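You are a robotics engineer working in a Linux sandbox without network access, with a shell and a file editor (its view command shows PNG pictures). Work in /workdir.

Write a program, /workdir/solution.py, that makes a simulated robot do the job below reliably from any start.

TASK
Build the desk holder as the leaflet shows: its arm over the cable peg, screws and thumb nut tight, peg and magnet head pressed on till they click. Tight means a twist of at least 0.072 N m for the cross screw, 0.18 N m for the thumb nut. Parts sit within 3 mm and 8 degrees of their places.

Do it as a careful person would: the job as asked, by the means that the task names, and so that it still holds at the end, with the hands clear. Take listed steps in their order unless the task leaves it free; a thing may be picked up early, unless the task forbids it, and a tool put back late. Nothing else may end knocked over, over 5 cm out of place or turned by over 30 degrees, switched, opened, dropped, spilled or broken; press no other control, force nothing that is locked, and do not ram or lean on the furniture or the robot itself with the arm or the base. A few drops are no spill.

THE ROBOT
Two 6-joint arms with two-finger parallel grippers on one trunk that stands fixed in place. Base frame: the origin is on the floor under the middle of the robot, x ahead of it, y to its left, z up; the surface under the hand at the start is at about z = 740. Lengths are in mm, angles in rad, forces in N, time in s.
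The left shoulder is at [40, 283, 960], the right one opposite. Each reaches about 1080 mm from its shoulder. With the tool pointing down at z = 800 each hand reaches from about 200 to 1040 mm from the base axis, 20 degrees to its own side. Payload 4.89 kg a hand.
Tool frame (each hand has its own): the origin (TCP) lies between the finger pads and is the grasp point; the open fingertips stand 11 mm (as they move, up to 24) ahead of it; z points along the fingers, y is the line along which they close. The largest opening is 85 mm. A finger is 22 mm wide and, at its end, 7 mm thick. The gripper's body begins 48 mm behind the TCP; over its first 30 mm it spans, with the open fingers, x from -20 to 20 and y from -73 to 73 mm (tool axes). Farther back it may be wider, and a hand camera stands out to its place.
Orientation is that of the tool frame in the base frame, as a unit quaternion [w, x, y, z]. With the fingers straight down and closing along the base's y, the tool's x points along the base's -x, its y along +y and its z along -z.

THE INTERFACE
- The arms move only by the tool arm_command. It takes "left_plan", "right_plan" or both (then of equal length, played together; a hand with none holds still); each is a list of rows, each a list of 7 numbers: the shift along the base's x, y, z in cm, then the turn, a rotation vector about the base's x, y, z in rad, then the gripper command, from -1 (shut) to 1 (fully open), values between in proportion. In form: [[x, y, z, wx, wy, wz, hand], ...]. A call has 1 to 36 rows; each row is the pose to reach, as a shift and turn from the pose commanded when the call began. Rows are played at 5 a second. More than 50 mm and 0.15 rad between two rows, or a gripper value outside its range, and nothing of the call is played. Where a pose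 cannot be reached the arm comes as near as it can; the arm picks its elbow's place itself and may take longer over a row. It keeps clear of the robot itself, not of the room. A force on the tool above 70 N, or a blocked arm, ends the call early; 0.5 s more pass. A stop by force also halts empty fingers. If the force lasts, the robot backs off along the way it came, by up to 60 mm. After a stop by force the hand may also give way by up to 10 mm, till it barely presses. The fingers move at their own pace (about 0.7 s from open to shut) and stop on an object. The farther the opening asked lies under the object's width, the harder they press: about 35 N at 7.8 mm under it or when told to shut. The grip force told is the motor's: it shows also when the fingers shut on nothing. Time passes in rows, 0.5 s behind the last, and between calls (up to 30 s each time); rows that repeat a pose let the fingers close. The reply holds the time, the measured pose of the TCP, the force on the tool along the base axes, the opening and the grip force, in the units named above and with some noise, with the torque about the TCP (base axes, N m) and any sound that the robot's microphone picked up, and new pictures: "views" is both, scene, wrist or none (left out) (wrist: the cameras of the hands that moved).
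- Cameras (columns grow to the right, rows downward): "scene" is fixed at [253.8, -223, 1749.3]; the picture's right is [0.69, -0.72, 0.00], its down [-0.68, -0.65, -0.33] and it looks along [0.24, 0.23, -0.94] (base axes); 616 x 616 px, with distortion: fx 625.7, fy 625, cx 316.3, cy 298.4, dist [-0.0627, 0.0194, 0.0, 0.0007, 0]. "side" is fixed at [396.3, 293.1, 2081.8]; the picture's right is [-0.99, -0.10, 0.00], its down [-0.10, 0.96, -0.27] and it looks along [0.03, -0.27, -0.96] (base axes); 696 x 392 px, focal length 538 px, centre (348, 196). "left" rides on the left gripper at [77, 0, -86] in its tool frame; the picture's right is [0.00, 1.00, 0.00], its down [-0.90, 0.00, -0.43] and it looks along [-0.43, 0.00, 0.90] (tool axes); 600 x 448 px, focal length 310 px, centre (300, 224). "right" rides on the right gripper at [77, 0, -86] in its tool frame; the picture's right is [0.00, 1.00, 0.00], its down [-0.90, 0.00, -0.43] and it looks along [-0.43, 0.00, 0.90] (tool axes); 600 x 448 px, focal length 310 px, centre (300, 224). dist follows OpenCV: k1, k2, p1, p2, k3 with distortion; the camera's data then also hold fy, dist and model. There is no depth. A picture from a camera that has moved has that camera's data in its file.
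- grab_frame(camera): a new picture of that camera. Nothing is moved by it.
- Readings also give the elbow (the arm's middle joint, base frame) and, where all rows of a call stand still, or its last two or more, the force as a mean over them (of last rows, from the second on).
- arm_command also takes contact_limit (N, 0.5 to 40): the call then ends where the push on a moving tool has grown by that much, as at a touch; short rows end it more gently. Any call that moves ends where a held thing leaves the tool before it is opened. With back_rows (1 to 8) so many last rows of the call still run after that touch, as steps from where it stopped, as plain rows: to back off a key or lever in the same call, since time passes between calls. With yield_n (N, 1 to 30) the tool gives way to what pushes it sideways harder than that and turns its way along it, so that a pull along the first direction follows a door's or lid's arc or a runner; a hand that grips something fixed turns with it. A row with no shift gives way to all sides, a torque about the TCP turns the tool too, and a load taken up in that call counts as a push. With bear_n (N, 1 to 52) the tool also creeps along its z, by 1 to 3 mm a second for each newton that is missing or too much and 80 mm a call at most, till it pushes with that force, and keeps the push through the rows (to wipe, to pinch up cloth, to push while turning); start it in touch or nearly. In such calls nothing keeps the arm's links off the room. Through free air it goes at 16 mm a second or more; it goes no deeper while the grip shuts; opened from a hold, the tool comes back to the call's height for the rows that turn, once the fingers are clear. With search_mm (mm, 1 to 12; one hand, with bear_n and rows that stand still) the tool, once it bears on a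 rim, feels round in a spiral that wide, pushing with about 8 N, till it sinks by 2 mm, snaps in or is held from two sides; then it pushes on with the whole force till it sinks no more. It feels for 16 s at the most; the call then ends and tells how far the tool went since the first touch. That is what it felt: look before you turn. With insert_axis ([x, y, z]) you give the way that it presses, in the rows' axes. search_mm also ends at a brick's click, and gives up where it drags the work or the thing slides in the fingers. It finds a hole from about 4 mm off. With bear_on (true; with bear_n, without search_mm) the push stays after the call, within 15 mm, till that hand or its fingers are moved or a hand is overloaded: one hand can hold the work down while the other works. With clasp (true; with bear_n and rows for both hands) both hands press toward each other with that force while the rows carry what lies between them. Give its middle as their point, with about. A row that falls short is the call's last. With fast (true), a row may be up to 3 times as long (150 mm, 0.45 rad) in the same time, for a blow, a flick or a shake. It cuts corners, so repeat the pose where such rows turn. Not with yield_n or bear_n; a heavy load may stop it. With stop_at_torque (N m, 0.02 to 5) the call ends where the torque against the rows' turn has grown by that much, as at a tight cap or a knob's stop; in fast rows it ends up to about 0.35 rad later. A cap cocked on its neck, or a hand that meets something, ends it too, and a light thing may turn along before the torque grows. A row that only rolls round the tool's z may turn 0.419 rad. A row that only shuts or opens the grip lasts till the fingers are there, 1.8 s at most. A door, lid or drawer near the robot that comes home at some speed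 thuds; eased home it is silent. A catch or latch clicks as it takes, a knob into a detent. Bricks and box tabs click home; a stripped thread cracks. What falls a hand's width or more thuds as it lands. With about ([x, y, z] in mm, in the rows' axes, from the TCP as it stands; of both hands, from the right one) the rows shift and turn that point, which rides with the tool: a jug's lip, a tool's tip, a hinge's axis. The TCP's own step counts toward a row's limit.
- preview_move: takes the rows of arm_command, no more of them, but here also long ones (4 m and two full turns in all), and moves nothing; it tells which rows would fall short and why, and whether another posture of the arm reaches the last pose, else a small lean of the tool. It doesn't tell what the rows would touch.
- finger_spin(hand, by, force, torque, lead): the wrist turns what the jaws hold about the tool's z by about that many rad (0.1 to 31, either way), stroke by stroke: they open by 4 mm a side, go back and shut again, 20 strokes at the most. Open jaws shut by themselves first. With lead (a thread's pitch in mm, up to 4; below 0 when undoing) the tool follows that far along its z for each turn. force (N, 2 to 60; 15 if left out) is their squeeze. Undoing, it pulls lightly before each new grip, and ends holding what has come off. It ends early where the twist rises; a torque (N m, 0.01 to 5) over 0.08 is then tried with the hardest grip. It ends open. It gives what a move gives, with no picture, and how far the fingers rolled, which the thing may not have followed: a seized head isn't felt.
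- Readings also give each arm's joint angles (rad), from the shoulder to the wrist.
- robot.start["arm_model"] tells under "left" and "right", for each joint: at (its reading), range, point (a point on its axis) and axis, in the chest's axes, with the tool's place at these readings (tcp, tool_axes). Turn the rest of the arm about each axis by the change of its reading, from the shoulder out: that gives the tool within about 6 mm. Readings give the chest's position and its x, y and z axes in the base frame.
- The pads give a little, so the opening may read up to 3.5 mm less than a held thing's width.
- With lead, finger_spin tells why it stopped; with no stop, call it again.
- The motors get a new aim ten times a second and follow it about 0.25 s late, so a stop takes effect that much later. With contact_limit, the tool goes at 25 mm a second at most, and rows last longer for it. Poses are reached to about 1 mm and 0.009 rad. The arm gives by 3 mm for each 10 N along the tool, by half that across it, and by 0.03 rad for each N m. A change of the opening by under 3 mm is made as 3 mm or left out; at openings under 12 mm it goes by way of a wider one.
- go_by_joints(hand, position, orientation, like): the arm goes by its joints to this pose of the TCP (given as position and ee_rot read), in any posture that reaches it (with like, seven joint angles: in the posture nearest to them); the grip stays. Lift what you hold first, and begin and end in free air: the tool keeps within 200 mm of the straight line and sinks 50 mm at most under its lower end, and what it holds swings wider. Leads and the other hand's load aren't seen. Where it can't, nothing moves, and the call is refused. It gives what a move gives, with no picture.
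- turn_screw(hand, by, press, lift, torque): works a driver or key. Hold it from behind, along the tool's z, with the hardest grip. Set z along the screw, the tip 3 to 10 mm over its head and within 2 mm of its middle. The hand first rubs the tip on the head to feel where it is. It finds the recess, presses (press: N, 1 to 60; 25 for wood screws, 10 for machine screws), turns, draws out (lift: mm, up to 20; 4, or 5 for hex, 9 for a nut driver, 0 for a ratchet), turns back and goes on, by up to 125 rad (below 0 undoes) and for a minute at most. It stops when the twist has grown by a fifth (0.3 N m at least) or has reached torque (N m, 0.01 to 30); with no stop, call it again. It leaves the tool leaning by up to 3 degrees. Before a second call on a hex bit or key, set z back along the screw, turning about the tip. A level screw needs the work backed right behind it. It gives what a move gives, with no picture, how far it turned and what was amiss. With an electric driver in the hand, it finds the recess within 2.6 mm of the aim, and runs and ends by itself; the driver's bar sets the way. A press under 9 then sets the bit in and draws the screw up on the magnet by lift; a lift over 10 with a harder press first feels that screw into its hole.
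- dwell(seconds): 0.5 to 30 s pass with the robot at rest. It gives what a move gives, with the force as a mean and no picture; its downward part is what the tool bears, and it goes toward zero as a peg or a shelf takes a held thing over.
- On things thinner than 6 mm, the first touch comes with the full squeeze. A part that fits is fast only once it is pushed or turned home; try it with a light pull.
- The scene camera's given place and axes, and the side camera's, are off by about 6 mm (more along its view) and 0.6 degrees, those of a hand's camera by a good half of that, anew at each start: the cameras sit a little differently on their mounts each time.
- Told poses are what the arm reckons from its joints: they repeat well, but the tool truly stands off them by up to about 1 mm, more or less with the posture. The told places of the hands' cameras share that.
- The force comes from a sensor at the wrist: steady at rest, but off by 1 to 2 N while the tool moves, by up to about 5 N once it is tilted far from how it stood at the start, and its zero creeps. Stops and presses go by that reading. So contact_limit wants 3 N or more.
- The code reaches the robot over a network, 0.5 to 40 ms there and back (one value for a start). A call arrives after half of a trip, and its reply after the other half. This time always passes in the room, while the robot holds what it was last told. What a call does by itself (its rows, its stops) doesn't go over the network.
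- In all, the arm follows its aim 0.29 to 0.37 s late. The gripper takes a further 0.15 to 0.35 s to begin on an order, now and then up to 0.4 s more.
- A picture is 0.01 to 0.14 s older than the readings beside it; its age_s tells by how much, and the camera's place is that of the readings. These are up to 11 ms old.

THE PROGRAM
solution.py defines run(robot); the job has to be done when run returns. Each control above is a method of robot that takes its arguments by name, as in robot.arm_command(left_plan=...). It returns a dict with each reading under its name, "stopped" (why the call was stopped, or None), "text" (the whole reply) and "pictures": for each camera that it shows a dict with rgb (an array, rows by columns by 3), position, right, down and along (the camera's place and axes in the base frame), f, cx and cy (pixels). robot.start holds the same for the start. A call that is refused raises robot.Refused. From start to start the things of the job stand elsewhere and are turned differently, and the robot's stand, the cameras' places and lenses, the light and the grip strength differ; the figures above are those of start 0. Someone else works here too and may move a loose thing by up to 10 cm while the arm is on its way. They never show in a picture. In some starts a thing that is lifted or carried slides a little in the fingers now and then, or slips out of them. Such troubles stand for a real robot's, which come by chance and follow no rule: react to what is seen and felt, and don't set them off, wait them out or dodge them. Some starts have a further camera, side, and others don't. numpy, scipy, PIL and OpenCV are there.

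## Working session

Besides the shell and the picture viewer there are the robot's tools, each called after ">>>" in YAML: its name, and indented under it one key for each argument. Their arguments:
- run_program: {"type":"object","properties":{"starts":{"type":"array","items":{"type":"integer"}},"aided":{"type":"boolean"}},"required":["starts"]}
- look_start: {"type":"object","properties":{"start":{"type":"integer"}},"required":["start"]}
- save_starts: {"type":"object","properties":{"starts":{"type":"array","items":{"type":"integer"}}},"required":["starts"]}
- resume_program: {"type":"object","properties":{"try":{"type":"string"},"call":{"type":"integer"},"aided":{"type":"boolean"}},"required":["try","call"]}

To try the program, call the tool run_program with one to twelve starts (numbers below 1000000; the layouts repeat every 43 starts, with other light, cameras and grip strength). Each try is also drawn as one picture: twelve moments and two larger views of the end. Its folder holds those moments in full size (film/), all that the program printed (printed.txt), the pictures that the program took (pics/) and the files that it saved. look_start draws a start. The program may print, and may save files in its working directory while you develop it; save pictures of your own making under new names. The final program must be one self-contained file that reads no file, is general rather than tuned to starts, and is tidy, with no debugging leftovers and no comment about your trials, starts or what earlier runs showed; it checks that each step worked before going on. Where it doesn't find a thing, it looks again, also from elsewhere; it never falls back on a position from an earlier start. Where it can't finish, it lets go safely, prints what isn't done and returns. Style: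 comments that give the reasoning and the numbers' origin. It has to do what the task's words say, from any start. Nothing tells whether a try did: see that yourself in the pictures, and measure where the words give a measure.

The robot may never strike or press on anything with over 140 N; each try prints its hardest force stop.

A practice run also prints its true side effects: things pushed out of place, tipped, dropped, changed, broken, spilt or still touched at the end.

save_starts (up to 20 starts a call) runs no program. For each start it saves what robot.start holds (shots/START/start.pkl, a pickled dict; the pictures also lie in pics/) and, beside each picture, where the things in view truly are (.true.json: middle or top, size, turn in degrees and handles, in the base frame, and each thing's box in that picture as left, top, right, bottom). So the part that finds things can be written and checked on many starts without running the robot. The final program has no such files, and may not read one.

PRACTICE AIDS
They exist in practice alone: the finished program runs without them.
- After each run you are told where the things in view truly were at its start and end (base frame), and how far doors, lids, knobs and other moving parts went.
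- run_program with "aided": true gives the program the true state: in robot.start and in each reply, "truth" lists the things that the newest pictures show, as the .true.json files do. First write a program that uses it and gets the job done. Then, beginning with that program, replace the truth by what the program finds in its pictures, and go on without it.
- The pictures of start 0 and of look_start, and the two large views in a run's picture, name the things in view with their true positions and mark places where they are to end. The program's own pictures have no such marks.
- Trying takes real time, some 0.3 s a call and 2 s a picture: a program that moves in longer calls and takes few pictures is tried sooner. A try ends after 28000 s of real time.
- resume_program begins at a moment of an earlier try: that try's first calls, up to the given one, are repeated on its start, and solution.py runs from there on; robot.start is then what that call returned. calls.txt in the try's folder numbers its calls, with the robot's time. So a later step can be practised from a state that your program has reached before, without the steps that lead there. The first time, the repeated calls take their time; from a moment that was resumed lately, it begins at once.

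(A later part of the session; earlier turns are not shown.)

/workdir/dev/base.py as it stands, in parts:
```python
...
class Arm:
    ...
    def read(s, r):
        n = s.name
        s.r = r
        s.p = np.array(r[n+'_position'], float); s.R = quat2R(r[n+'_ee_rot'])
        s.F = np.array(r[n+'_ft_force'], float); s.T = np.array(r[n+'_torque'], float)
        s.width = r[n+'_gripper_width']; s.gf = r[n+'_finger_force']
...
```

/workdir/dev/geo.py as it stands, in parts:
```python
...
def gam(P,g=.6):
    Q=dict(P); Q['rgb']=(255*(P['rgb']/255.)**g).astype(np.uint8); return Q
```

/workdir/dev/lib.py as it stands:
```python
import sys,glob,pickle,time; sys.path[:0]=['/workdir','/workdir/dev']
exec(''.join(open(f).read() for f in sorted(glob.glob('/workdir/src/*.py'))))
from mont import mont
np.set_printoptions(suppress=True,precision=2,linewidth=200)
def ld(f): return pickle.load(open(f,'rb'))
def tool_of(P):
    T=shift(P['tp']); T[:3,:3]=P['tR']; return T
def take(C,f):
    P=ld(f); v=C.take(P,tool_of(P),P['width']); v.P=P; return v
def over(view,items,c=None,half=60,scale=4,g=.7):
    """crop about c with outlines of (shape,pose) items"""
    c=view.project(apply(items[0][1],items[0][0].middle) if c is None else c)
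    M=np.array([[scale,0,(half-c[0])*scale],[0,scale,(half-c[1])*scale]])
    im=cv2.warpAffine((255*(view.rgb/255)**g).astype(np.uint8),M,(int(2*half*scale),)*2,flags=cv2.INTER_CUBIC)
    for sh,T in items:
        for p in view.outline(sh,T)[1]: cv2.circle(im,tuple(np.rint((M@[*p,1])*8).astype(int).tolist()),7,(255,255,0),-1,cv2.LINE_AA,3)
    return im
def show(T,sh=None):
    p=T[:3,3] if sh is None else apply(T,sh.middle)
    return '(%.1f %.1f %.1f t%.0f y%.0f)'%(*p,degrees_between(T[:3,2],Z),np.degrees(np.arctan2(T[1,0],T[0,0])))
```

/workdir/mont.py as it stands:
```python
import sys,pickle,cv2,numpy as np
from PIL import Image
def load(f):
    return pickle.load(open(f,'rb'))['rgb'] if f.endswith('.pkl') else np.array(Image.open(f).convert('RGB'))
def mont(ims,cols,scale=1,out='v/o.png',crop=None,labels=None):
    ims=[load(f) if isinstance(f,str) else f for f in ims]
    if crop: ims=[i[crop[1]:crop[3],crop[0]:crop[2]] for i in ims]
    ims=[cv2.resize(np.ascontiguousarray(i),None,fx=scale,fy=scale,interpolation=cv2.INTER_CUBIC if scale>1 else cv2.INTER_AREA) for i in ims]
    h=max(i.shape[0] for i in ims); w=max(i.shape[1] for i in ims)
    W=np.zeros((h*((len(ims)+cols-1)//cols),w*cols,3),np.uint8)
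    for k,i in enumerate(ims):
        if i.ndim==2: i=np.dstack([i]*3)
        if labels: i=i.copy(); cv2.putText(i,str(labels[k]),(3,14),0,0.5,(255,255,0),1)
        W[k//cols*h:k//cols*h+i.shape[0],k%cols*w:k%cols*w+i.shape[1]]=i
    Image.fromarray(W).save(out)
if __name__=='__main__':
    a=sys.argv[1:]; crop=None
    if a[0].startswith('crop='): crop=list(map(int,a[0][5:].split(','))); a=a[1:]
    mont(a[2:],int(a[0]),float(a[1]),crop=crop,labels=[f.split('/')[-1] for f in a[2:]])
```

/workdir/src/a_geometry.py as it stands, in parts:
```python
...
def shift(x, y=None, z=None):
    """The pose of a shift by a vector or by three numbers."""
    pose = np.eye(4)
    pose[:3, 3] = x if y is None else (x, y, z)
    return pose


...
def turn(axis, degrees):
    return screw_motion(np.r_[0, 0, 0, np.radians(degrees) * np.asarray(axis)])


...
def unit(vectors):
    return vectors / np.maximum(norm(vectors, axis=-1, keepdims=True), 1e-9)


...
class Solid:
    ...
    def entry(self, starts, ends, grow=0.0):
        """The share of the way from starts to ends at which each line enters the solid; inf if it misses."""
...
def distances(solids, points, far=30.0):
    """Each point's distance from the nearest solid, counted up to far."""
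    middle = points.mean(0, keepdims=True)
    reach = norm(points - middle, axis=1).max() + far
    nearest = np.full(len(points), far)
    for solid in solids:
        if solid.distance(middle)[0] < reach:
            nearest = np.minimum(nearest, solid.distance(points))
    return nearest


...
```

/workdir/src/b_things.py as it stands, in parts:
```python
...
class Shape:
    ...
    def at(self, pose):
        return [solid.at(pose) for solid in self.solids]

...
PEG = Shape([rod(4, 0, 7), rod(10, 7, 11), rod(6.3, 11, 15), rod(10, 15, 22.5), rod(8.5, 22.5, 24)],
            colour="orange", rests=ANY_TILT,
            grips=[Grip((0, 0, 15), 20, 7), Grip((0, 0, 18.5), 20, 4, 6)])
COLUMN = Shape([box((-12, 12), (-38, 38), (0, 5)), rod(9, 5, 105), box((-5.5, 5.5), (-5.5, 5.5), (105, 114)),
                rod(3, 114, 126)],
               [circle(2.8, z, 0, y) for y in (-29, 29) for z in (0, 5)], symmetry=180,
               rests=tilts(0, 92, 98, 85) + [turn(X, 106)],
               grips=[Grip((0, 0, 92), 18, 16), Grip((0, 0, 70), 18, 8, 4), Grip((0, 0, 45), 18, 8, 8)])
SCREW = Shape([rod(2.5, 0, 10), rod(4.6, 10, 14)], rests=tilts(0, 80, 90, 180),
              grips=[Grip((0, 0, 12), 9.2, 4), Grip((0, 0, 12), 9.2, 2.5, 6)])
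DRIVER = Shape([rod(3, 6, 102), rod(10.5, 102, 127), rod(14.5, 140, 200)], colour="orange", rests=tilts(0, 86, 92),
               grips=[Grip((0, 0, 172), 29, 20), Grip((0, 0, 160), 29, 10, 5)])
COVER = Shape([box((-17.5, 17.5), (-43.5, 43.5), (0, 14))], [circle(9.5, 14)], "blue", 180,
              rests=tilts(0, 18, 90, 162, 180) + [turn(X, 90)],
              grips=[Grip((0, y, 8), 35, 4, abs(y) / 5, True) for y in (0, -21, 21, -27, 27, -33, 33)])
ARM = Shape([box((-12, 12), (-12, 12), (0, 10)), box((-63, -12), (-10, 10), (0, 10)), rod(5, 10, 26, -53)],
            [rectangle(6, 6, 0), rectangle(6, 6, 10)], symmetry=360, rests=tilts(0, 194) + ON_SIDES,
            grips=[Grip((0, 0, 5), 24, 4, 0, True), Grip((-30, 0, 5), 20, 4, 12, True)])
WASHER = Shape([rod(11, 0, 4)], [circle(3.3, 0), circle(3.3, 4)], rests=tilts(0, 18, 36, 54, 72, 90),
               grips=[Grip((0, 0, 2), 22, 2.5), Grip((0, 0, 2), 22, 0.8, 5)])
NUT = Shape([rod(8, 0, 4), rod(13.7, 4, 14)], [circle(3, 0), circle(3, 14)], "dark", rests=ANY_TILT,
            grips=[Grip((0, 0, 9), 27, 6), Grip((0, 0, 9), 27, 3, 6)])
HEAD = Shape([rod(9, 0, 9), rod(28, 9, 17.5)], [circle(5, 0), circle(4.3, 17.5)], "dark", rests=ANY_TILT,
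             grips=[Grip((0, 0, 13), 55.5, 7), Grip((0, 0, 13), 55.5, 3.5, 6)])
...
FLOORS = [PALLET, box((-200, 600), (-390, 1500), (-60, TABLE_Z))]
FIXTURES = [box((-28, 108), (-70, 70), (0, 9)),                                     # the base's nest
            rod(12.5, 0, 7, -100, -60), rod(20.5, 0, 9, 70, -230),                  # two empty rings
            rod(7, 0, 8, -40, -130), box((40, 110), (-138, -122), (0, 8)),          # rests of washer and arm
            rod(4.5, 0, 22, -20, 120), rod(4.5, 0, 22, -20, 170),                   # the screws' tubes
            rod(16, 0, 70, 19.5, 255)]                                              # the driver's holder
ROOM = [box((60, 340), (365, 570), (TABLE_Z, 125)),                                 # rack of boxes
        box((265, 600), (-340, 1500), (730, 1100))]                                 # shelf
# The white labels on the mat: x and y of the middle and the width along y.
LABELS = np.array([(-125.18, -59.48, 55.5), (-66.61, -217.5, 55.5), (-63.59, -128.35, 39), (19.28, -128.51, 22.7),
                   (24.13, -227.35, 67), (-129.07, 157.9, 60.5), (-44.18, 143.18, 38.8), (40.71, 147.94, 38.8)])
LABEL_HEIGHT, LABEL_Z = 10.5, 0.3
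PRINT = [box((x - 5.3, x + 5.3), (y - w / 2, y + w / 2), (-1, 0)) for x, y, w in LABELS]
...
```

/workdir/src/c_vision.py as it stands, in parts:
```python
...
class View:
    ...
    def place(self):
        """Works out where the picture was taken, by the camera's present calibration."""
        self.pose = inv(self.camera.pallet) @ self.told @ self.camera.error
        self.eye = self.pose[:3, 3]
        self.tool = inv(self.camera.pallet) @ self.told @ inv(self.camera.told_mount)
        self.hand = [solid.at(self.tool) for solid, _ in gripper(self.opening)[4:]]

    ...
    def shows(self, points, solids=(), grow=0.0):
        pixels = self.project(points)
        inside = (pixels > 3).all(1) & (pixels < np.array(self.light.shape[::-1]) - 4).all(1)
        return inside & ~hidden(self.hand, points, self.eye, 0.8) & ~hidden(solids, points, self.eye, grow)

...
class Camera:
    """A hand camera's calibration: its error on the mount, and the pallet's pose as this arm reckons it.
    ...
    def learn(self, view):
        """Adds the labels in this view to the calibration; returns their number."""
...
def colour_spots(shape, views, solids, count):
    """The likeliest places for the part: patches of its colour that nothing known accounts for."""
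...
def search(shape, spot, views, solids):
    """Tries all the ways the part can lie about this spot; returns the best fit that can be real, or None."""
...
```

```bash
cd /workdir && python3 - <<'EOF'
import re
s=open('src/b_things.py').read()
a=s.index('LABELS = np.array'); b=s.index('LABEL_HEIGHT, LABEL_Z')
s=s[:a]+'''LABELS = np.array([(-124.8, -59.1, 55.5), (-66.2, -217.1, 55.5), (-63.3, -128.05, 39), (19.65, -128.25, 22.7),
                   (24.55, -226.85, 67), (-128.65, 158.15, 60.5), (-43.8, 143.45, 38.8), (41.05, 148.2, 38.8)])
'''+s[b:]
open('src/b_things.py','w').write(s)
EOF
cat > /tmp/a.py <<'EOF'
exec(open('dev/lib.py').read())
ims=[]
NM={'flanged column':COLUMN,'foot cover':COVER,'magnet head':HEAD,'thumb nut':NUT,'cable peg':PEG}
for s in (4,7,10,18,22,25,35):
    d=f'runs/013_start{s}/'; O=ld(d+'O.pk'); V=[]
    for h in('right','left'):
        C=Camera(); C.pallet=C.first_guess=shift(O)
        for k in range(4): v=take(C,d+f'cal_{h}_{k}.pkl'); C.learn(v); V.append(v)
    for v in V: v.place()
    T={t['name']:t for v in V for t in v.P['truth']}
    W=FLOORS+FIXTURES+ROOM+ARM.at(shift(100.5,-130,8))+WASHER.at(shift(-40,-130,8))+DRIVER.at(shift(19.5,255,0))+SCREW.at(shift(-20,120,12))+SCREW.at(shift(-20,170,12))
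    L=T['desk holder leaflet']; W=W+[box((0,20),(-212,212),(0,300)).at(shift(*(L['centre']-O)[:2],-12)@turn(Z,L['yaw']+90)@shift(-96,0,0)@turn(Y,27))]
    for n,sh in NM.items():
        t=time.time(); sp=colour_spots(sh,V,W,3); t1=time.time()-t; F=[search(sh,p,V,W) for p in sp]
        tr=np.array(T[n]['centre'])-O
        print(s,n.split()[1],tr,T[n]['tilt'],'%.1f %.1fs'%(t1,time.time()-t),' | '.join('d%d '%norm((p-tr)[:2])+('%s s%.2f m%d g%.1f c%.2f'%(show(shift(-tr)@f.pose,sh),f.share,f.merit,f.gap,f.colour) if f else '-') for p,f in zip(sp,F)))
        F=[f for f in F if f]
        if F:
            f=max(F,key=lambda f:f.share); W=W+sh.at(f.pose); v=min([v for v in V if v.shows(f.pose[None,:3,3])[0]],key=lambda v:norm(v.eye-f.pose[:3,3])); hf=norm(sh.size)*.5+5; ims.append(over(v,[(sh,f.pose)],None,hf,90/hf))
        else: ims.append(np.zeros((9,9,3),np.uint8))
mont(ims,10)
EOF
python3 /tmp/a.py
```

```text
4 column [133.  94.  63.] 0 2.8 28.3s d17 (0.6 0.3 -0.5 t0 y3) s0.74 m964 g-0.6 c0.46 | d521 (-260.6 -444.7 -57.4 t101 y-161) s0.22 m-35 g1.0 c0.81 | d563 (-334.1 -441.6 -58.8 t100 y93) s0.15 m-71 g1.5 c0.55
4 cover [-158.  -48.    7.] 0 2.5 11.7s d31 (0.7 -4.0 0.4 t2 y14) s0.56 m399 g-0.6 c0.92 | d30 (-3.7 10.5 -1.6 t177 y-166) s0.53 m237 g-2.6 c0.89 | d24 (-0.4 0.1 0.1 t2 y13) s0.83 m654 g-1.2 c0.93
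4 head [ -68. -300.    9.] 0 2.7 12.6s d365 (-80.4 352.1 10.5 t66 y173) s0.32 m54 g-2.4 c0.74 | d6 (0.4 -0.2 -0.7 t4 y-0) s0.76 m316 g-1.1 c0.95 | d276 (250.9 -103.3 -25.9 t28 y-108) s0.25 m2 g1.0 c0.73
4 nut [-155.   55.    7.] 0 3.1 6.2s d3 (-0.2 0.2 0.4 t3 y0) s0.79 m264 g-0.1 c0.99 | d10 (0.2 0.3 1.1 t2 y0) s0.78 m262 g0.7 c0.99 | d597 (406.6 -438.3 -5.1 t138 y-60) s0.47 m29 g-0.4 c0.98
4 peg [  96. -249.   12.] 0 2.7 7.0s d1 (0.5 -0.3 0.1 t9 y140) s0.66 m289 g-0.4 c1.00 | d16 (0.8 -0.6 0.0 t11 y120) s0.66 m287 g-0.5 c1.00 | d327 -
7 column [ 159. -172.   63.] 0 2.6 21.3s d329 (-291.5 -174.7 -53.9 t105 y69) s0.27 m16 g-0.6 c0.76 | d20 - | d26 (21.9 -2.1 -55.1 t105 y162) s0.28 m29 g0.3 c0.20
7 cover [-127. -172.    7.] 0 2.4 8.6s d29 (0.0 -0.1 0.1 t2 y104) s0.85 m548 g-1.1 c0.68 | d34 - | d13 (0.0 -0.1 0.1 t2 y104) s0.85 m548 g-1.1 c0.68
7 head [  46. -320.    4.] 36 2.6 14.0s d5 (0.0 -0.4 0.8 t38 y-83) s0.59 m203 g-0.4 c0.93 | d333 (-166.5 258.1 19.5 t71 y179) s0.50 m208 g-2.8 c0.28 | d168 (166.5 -80.9 -12.5 t142 y-75) s0.25 m3 g1.1 c0.98
7 nut [-139.  -44.    7.] 0 2.8 5.9s d2 (-0.0 1.1 0.8 t5 y-40) s0.70 m215 g0.2 c1.00 | d318 - | d338 -
7 peg [ -77. -295.   12.] 0 2.7 7.1s d2 (0.1 0.1 -0.3 t4 y100) s0.60 m208 g-0.6 c1.00 | d17 (-0.4 -2.1 -1.9 t8 y-0) s0.56 m179 g-2.3 c1.00 | d32 (-1.4 -11.2 -3.5 t44 y81) s0.36 m65 g-2.0 c0.93
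10 column [153. 156.  63.] 0 2.8 17.4s d18 - | d28 (0.1 0.5 0.1 t0 y171) s0.75 m281 g-0.1 c0.31 | d528 (40.8 -546.6 -64.5 t95 y-47) s0.38 m58 g-0.7 c0.49
10 cover [-149.  120.    7.] 0 2.5 10.5s d30 (-0.3 -0.2 -0.0 t3 y34) s0.81 m406 g-1.1 c0.57 | d30 (-0.1 -0.2 0.0 t2 y34) s0.83 m538 g-0.9 c0.93 | d15 (-0.1 -0.2 0.1 t1 y34) s0.82 m566 g-0.7 c0.72
10 head [-70. -76.   9.] 0 3.3 14.3s d2 (0.6 -0.4 -0.1 t9 y0) s0.75 m470 g-2.1 c0.92 | d257 (70.5 -237.5 1.4 t142 y-94) s0.42 m82 g-1.8 c0.46 | d423 (271.2 -325.8 -19.2 t141 y-75) s0.28 m13 g-0.1 c0.78
10 nut [  25. -318.    1.] 61 3.0 6.0s d12 (0.7 -2.6 1.4 t116 y-81) s0.68 m134 g-0.9 c0.96 | d4 (0.6 -0.5 -0.6 t60 y-80) s0.60 m134 g-0.9 c0.99 | d367 (-232.4 283.5 1.3 t103 y102) s0.20 m-21 g1.4 c0.96
10 peg [-148. -140.   12.] 0 2.6 6.5s d2 (-0.0 0.1 -1.2 t6 y-0) s0.57 m187 g-1.6 c0.77 | d13 (0.2 0.3 0.3 t4 y-0) s0.67 m199 g0.1 c1.00 | d13 (0.2 0.0 -0.1 t7 y1) s0.59 m187 g-0.5 c0.92
18 column [-132.   48.   63.] 0 2.7 20.4s d411 (-1.7 -396.8 -55.6 t108 y65) s0.25 m4 g-2.2 c0.79 | d12 (-0.5 0.2 -0.8 t0 y-178) s0.85 m876 g-0.9 c0.44 | d531 (319.4 -444.8 -69.4 t97 y-17) s0.39 m63 g-1.2 c0.25
18 cover [-104.  193.    7.] 0 2.4 9.0s d29 (0.0 0.5 0.1 t2 y-15) s0.88 m817 g-0.6 c0.78 | d30 (1.2 1.2 4.9 t171 y-14) s0.70 m512 g-2.2 c0.77 | d11 (0.1 0.5 0.0 t1 y-15) s0.89 m849 g-0.6 c0.78
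18 head [   7. -316.    7.] 45 3.3 15.1s d258 (153.2 232.3 11.0 t111 y-1) s0.28 m19 g-2.0 c0.27 | d4 (0.6 0.5 -0.6 t41 y-89) s0.50 m118 g0.3 c0.77 | d214 (203.7 -85.0 -17.2 t139 y-75) s0.23 m-7 g0.1 c0.97
18 nut [ 152. -105.    7.] 0 3.8 7.8s d5 (0.6 0.1 -0.0 t3 y0) s0.83 m306 g-0.4 c0.99 | d8 (0.6 0.1 -0.0 t3 y0) s0.83 m305 g-0.4 c0.99 | d263 -
18 peg [-151. -156.   12.] 0 3.2 6.7s d1 (0.1 -0.2 0.7 t5 y100) s0.68 m190 g0.4 c1.00 | d10 (0.1 0.2 1.0 t4 y-0) s0.69 m195 g0.8 c1.00 | d16 (0.1 -0.1 0.8 t5 y100) s0.68 m192 g0.5 c1.00
22 column [-71. 214.  63.] 0 3.0 19.7s d13 (0.0 -0.0 0.6 t0 y173) s0.77 m798 g0.3 c0.50 | d581 (-57.6 -562.3 -55.4 t107 y68) s0.26 m10 g-1.0 c0.76 | d588 (-136.5 -559.3 -68.8 t93 y29) s0.24 m-1 g-1.6 c0.43
22 cover [-148.  208.    7.] 0 2.6 8.9s d30 (-0.1 0.6 0.9 t3 y139) s0.83 m389 g-0.1 c0.49 | d31 (-0.4 0.7 1.1 t7 y139) s0.81 m207 g-1.2 c0.51 | d17 (-0.1 0.6 0.9 t3 y-41) s0.83 m389 g-0.1 c0.49
22 head [ 125. -248.    9.] 0 3.2 18.6s d4 (0.6 -0.4 -0.8 t5 y-0) s0.74 m362 g-1.3 c0.99 | d297 (-159.6 238.5 28.5 t87 y5) s0.26 m9 g1.0 c0.34 | d164 (71.5 -153.3 -18.4 t142 y-87) s0.29 m20 g0.1 c0.95
22 nut [-55. -13.   7.] 0 3.7 6.8s d2 (0.2 -0.4 0.7 t5 y100) s0.65 m184 g0.0 c0.96 | d147 (-157.8 -38.7 -14.2 t90 y95) s0.34 m45 g-0.1 c0.85 | d475 (300.9 -370.2 -5.0 t139 y-60) s0.43 m20 g-0.3 c0.97
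22 peg [ 206. -176.    0.] 180 3.1 6.7s d6 (-1.4 2.2 -1.1 t12 y120) s0.63 m119 g-1.6 c0.96 | d10 (-1.4 2.2 -1.1 t12 y120) s0.63 m119 g-1.6 c0.96 | d458 (-415.7 -208.6 -8.1 t123 y78) s0.19 m-23 g0.5 c0.23
25 column [ 94. 225.  63.] 0 3.0 19.6s d622 (-225.1 -569.6 -52.7 t107 y65) s0.25 m0 g1.7 c0.76 | d17 (0.4 0.5 -0.5 t0 y61) s0.74 m872 g-0.5 c0.39 | d598 (85.4 -559.4 -55.9 t102 y119) s0.16 m-92 g1.7 c0.33
25 cover [-85. 227.   7.] 0 2.4 8.2s d31 (-0.0 0.2 0.4 t0 y-162) s0.90 m912 g0.1 c0.76 | d32 (-1.3 7.2 -0.7 t174 y-162) s0.68 m400 g-2.6 c0.76 | d8 (0.0 0.3 0.4 t0 y18) s0.90 m911 g0.1 c0.76
25 head [ 146. -280.    9.] 0 3.2 15.1s d9 (0.8 -0.4 -0.4 t4 y-0) s0.70 m299 g-0.8 c0.95 | d224 (14.7 211.0 3.9 t75 y-15) s0.35 m84 g-1.9 c0.39 | d120 (50.5 -120.6 -17.5 t141 y-106) s0.32 m27 g0.5 c0.94
25 nut [172. -55.   1.] 90 3.3 5.9s d6 (0.4 0.0 0.8 t89 y1) s0.78 m301 g0.1 c0.99 | d338 (45.1 -326.6 3.6 t138 y-60) s0.43 m37 g2.2 c0.98 | d376 (-371.6 58.9 -6.4 t60 y180) s0.45 m91 g-2.7 c0.76
25 peg [-53.  19.  12.] 0 2.8 6.9s d1 (0.3 0.4 0.3 t1 y80) s0.69 m352 g0.2 c1.00 | d434 (-156.2 -401.0 -20.0 t130 y79) s0.15 m-38 g0.3 c0.30 | d14 (0.3 0.4 0.0 t1 y-140) s0.69 m352 g-0.0 c1.00
35 column [111. 184.  63.] 0 2.7 23.3s d13 (0.4 0.4 -0.7 t0 y5) s0.67 m600 g-0.7 c0.44 | d591 (-241.5 -528.9 -52.7 t106 y68) s0.25 m7 g1.0 c0.76 | d573 (-142.4 -540.3 -57.7 t96 y87) s0.16 m-92 g-0.8 c0.54
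35 cover [-132.  125.    7.] 0 2.6 10.5s d30 (-0.0 0.2 0.4 t2 y152) s0.84 m547 g-0.6 c0.74 | d29 (0.1 0.4 0.6 t3 y-28) s0.84 m634 g-0.5 c0.76 | d13 (0.1 0.5 0.2 t2 y152) s0.85 m554 g-0.6 c0.61
35 head [  25. -210.    9.] 0 3.4 14.9s d244 (160.2 -195.1 -23.5 t139 y-94) s0.30 m19 g-0.4 c0.86 | d254 (-81.9 233.2 13.1 t55 y-113) s0.16 m-71 g-0.7 c0.34 | d12 (0.1 0.6 1.1 t6 y-0) s0.66 m332 g0.4 c0.98
35 nut [-73.  24.   7.] 0 3.6 6.6s d1 (0.6 0.3 0.1 t4 y-0) s0.62 m174 g-0.5 c0.84 | d505 (289.1 -404.9 -2.4 t138 y-99) s0.40 m27 g2.3 c0.94 | d345 (259.0 232.7 -5.2 t178 y-40) s0.28 m8 g2.0 c0.47
35 peg [-182.   29.   -2.] 90 3.1 7.4s d1 (-0.2 0.6 0.5 t88 y-179) s0.69 m283 g0.5 c1.00 | d15 (-5.8 0.5 -0.9 t63 y0) s0.54 m221 g-2.0 c1.00 | d419 (-26.4 -409.5 -3.5 t124 y81) s0.15 m-35 g0.7 c0.26
```

View /workdir/v/o.png

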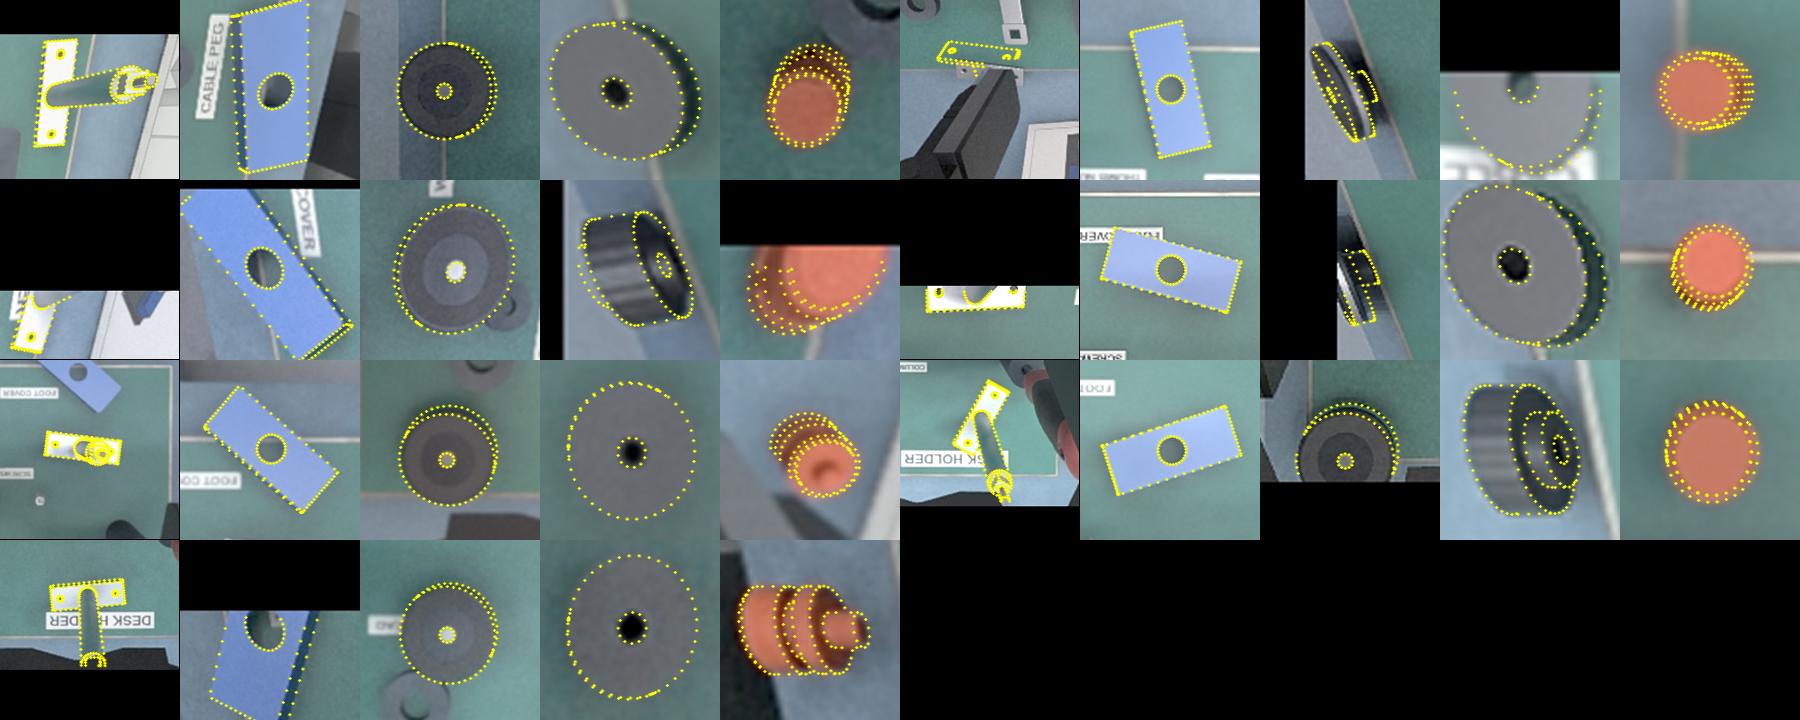

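```bash
cd /workdir && python3 - <<'EOF'
s=open('src/a_geometry.py').read()
s=s.replace('''    for solid in solids:
        behind |= solid.entry(eye, points, grow) < 1
''','''    rays = unit(points - eye)
    for solid in solids:
        middle = solid.pose[:3, 3] - eye
        near = middle @ middle - (rays @ middle) ** 2 < ((solid.half + grow) ** 2).sum()
        if near.any():
            behind[near] |= solid.entry(eye, points[near], grow) < 1
''')
open('src/a_geometry.py','w').write(s)
EOF
cat >> dev/lib.py <<'EOF'
def cams11():
    O=np.array([485,70,752.]); CC={}
    for h in('right','left'):
        C=CC[h]=Camera(); C.pallet=C.first_guess=shift(O)
        for f in sorted(glob.glob(f'runs/004_start11/cal_{h}_*.pkl')): C.learn(take(C,f))
    def get(f):
        P=ld(f); e=P['tR'].T@(P['position']-P['tp']); return take(CC['left' if e[1]>.4 else 'right'],f)
    return get
EOF
cat > /tmp/a.py <<'EOF'
exec(open('dev/lib.py').read())
get=cams11(); ims=[]
XY=(3,3,.01,1e-4,1e-4,.05)
def t(f,items,half,c=None):
    v=get(f'runs/{f}.pkl'); out=[]
    for sh,T in items:
        F=fit(sh,T,[v],spread=XY,reach=4); print(f,show(F.pose),'%.2f'%F.share); out.append((sh,F.pose))
    ims.append(over(v,out,c,half,225/half,.6))
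t('005_start11/peg_done',[(BASE,BASE_IN_NEST),(PEG,shift(12,0,2))],110)
t('005_start11/screw1_done',[(COLUMN,shift(65,0,9)),(BASE,BASE_IN_NEST),(SCREW,shift(65,29,8)),(SCREW,shift(65,-29,8))],150,[55,0,30])
t('011_start11/arm_pre',[(ARM,shift(100.5,-130,8))],100)
t('011_start11/washer_pre',[(WASHER,shift(-40,-130,8))],40)
t('011_start11/nut_done',[(NUT,shift(65,0,128)),(ARM,shift(65,0,114))],90,[45,0,128])
t('011_start11/head_done',[(HEAD,shift(12,0,131))],75)
t('005_start11/screw0_pre',[(SCREW,shift(-20,120,12)),(SCREW,shift(-20,170,12))],75,[-20,145,20])
t('005_start11/driver_pre',[(DRIVER,shift(19.5,255,0))],120,[19.5,255,140])
mont(ims,4)
EOF
python3 /tmp/a.py
```

```text
005_start11/peg_done (40.3 0.4 -0.0 t0 y0) 0.80
005_start11/peg_done (12.4 0.5 2.0 t0 y0) 0.61
005_start11/screw1_done (65.5 0.4 9.0 t0 y-1) 0.81
005_start11/screw1_done (40.7 0.1 -0.0 t0 y-0) 0.57
005_start11/screw1_done (65.6 29.4 8.0 t0 y0) 0.53
005_start11/screw1_done (64.9 -27.3 8.0 t0 y-0) 0.06
011_start11/arm_pre (100.5 -129.7 8.0 t0 y0) 0.72
011_start11/washer_pre (-40.0 -129.5 8.0 t0 y0) 0.84
011_start11/nut_done (65.0 -0.1 128.0 t0 y-0) 0.72
011_start11/nut_done (65.1 -0.2 114.0 t0 y-1) 0.53
011_start11/head_done (12.9 0.6 131.0 t0 y-0) 0.60
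005_start11/screw0_pre (-19.5 120.3 12.0 t0 y0) 0.42
005_start11/screw0_pre (-20.2 169.9 12.0 t0 y0) 0.39
005_start11/driver_pre (18.2 255.2 -0.0 t0 y-0) 0.31
```

View /workdir/v/o.png

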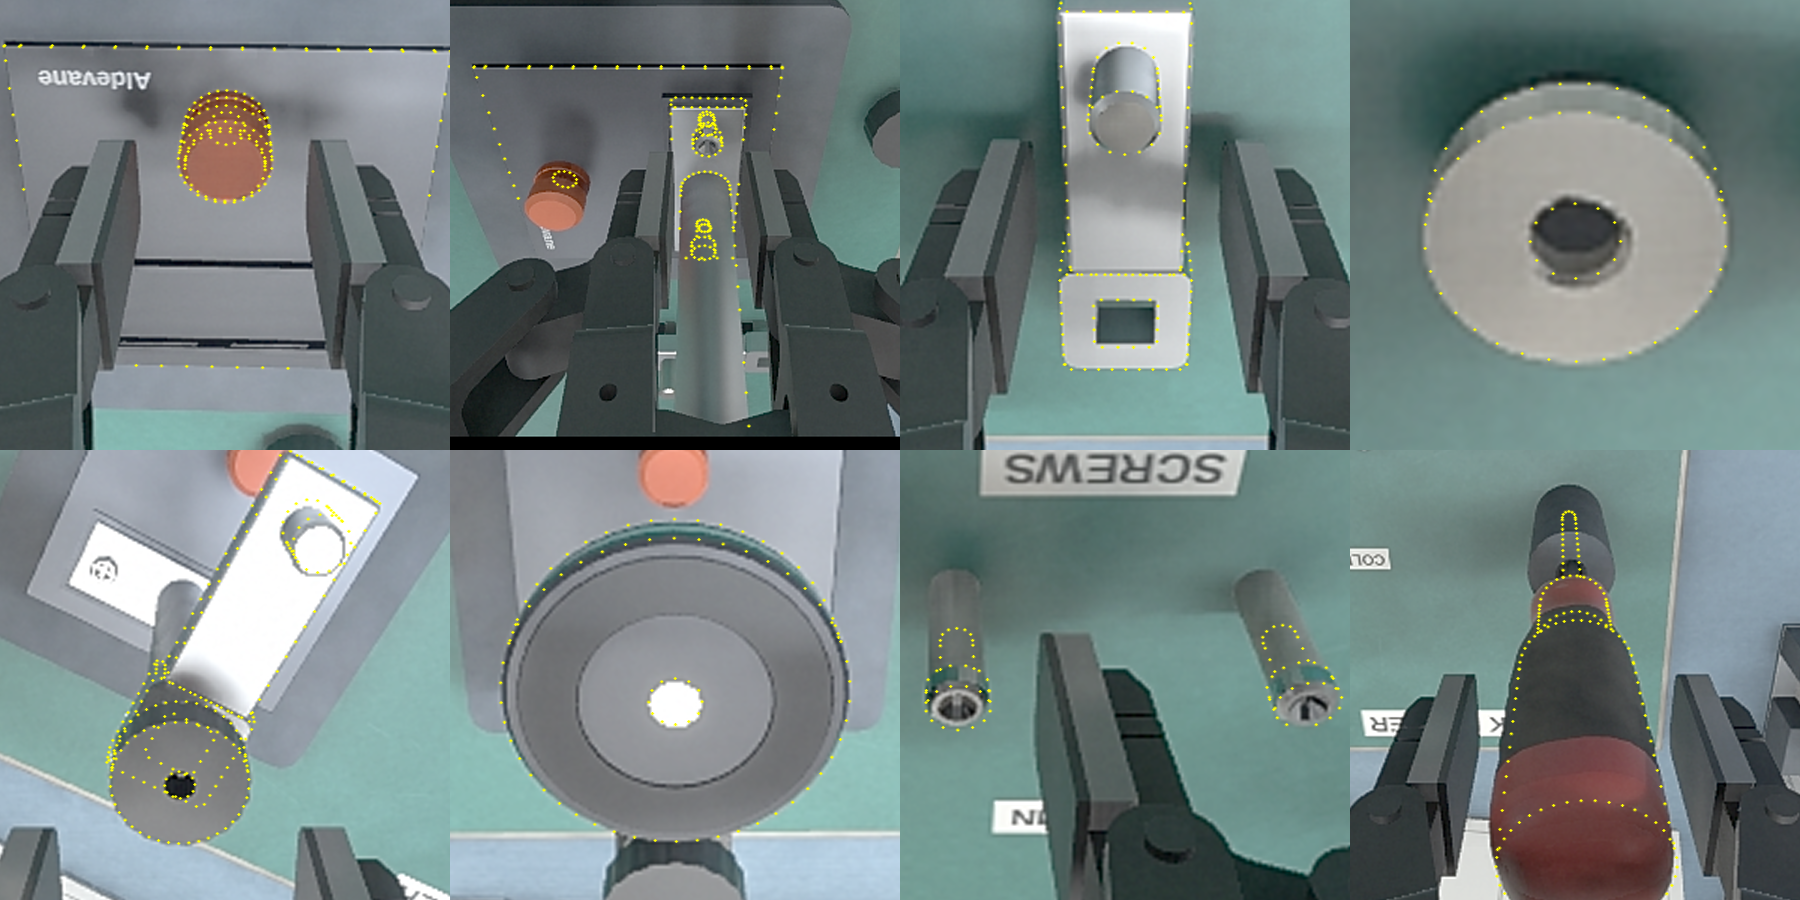

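```bash
cd /workdir && python3 - <<'EOF'
import sys; sys.path[:0]=['dev','.']
from geo import *; from mont import *
ims=[]
def c(f,x,y,h):
    P=gam(ld(f'runs/{f}.pkl'),.6); ims.append(cv2.resize(P['rgb'][max(0,y-h):y+h,x-h:x+h],(400,400),interpolation=cv2.INTER_CUBIC))
c('004_start11/driver_side0',300,224,224);c('004_start11/driver_side1',300,224,224)
for n in ('head_side0','peg_side0','peg_under','head_under','cover_under'): c('004_start11/'+n,300,224,90 if n[0]!='p' else 50)
c('005_start11/screw0_held',300,275,35)
mont(ims,4)
EOF
```

```text
(no output)
```

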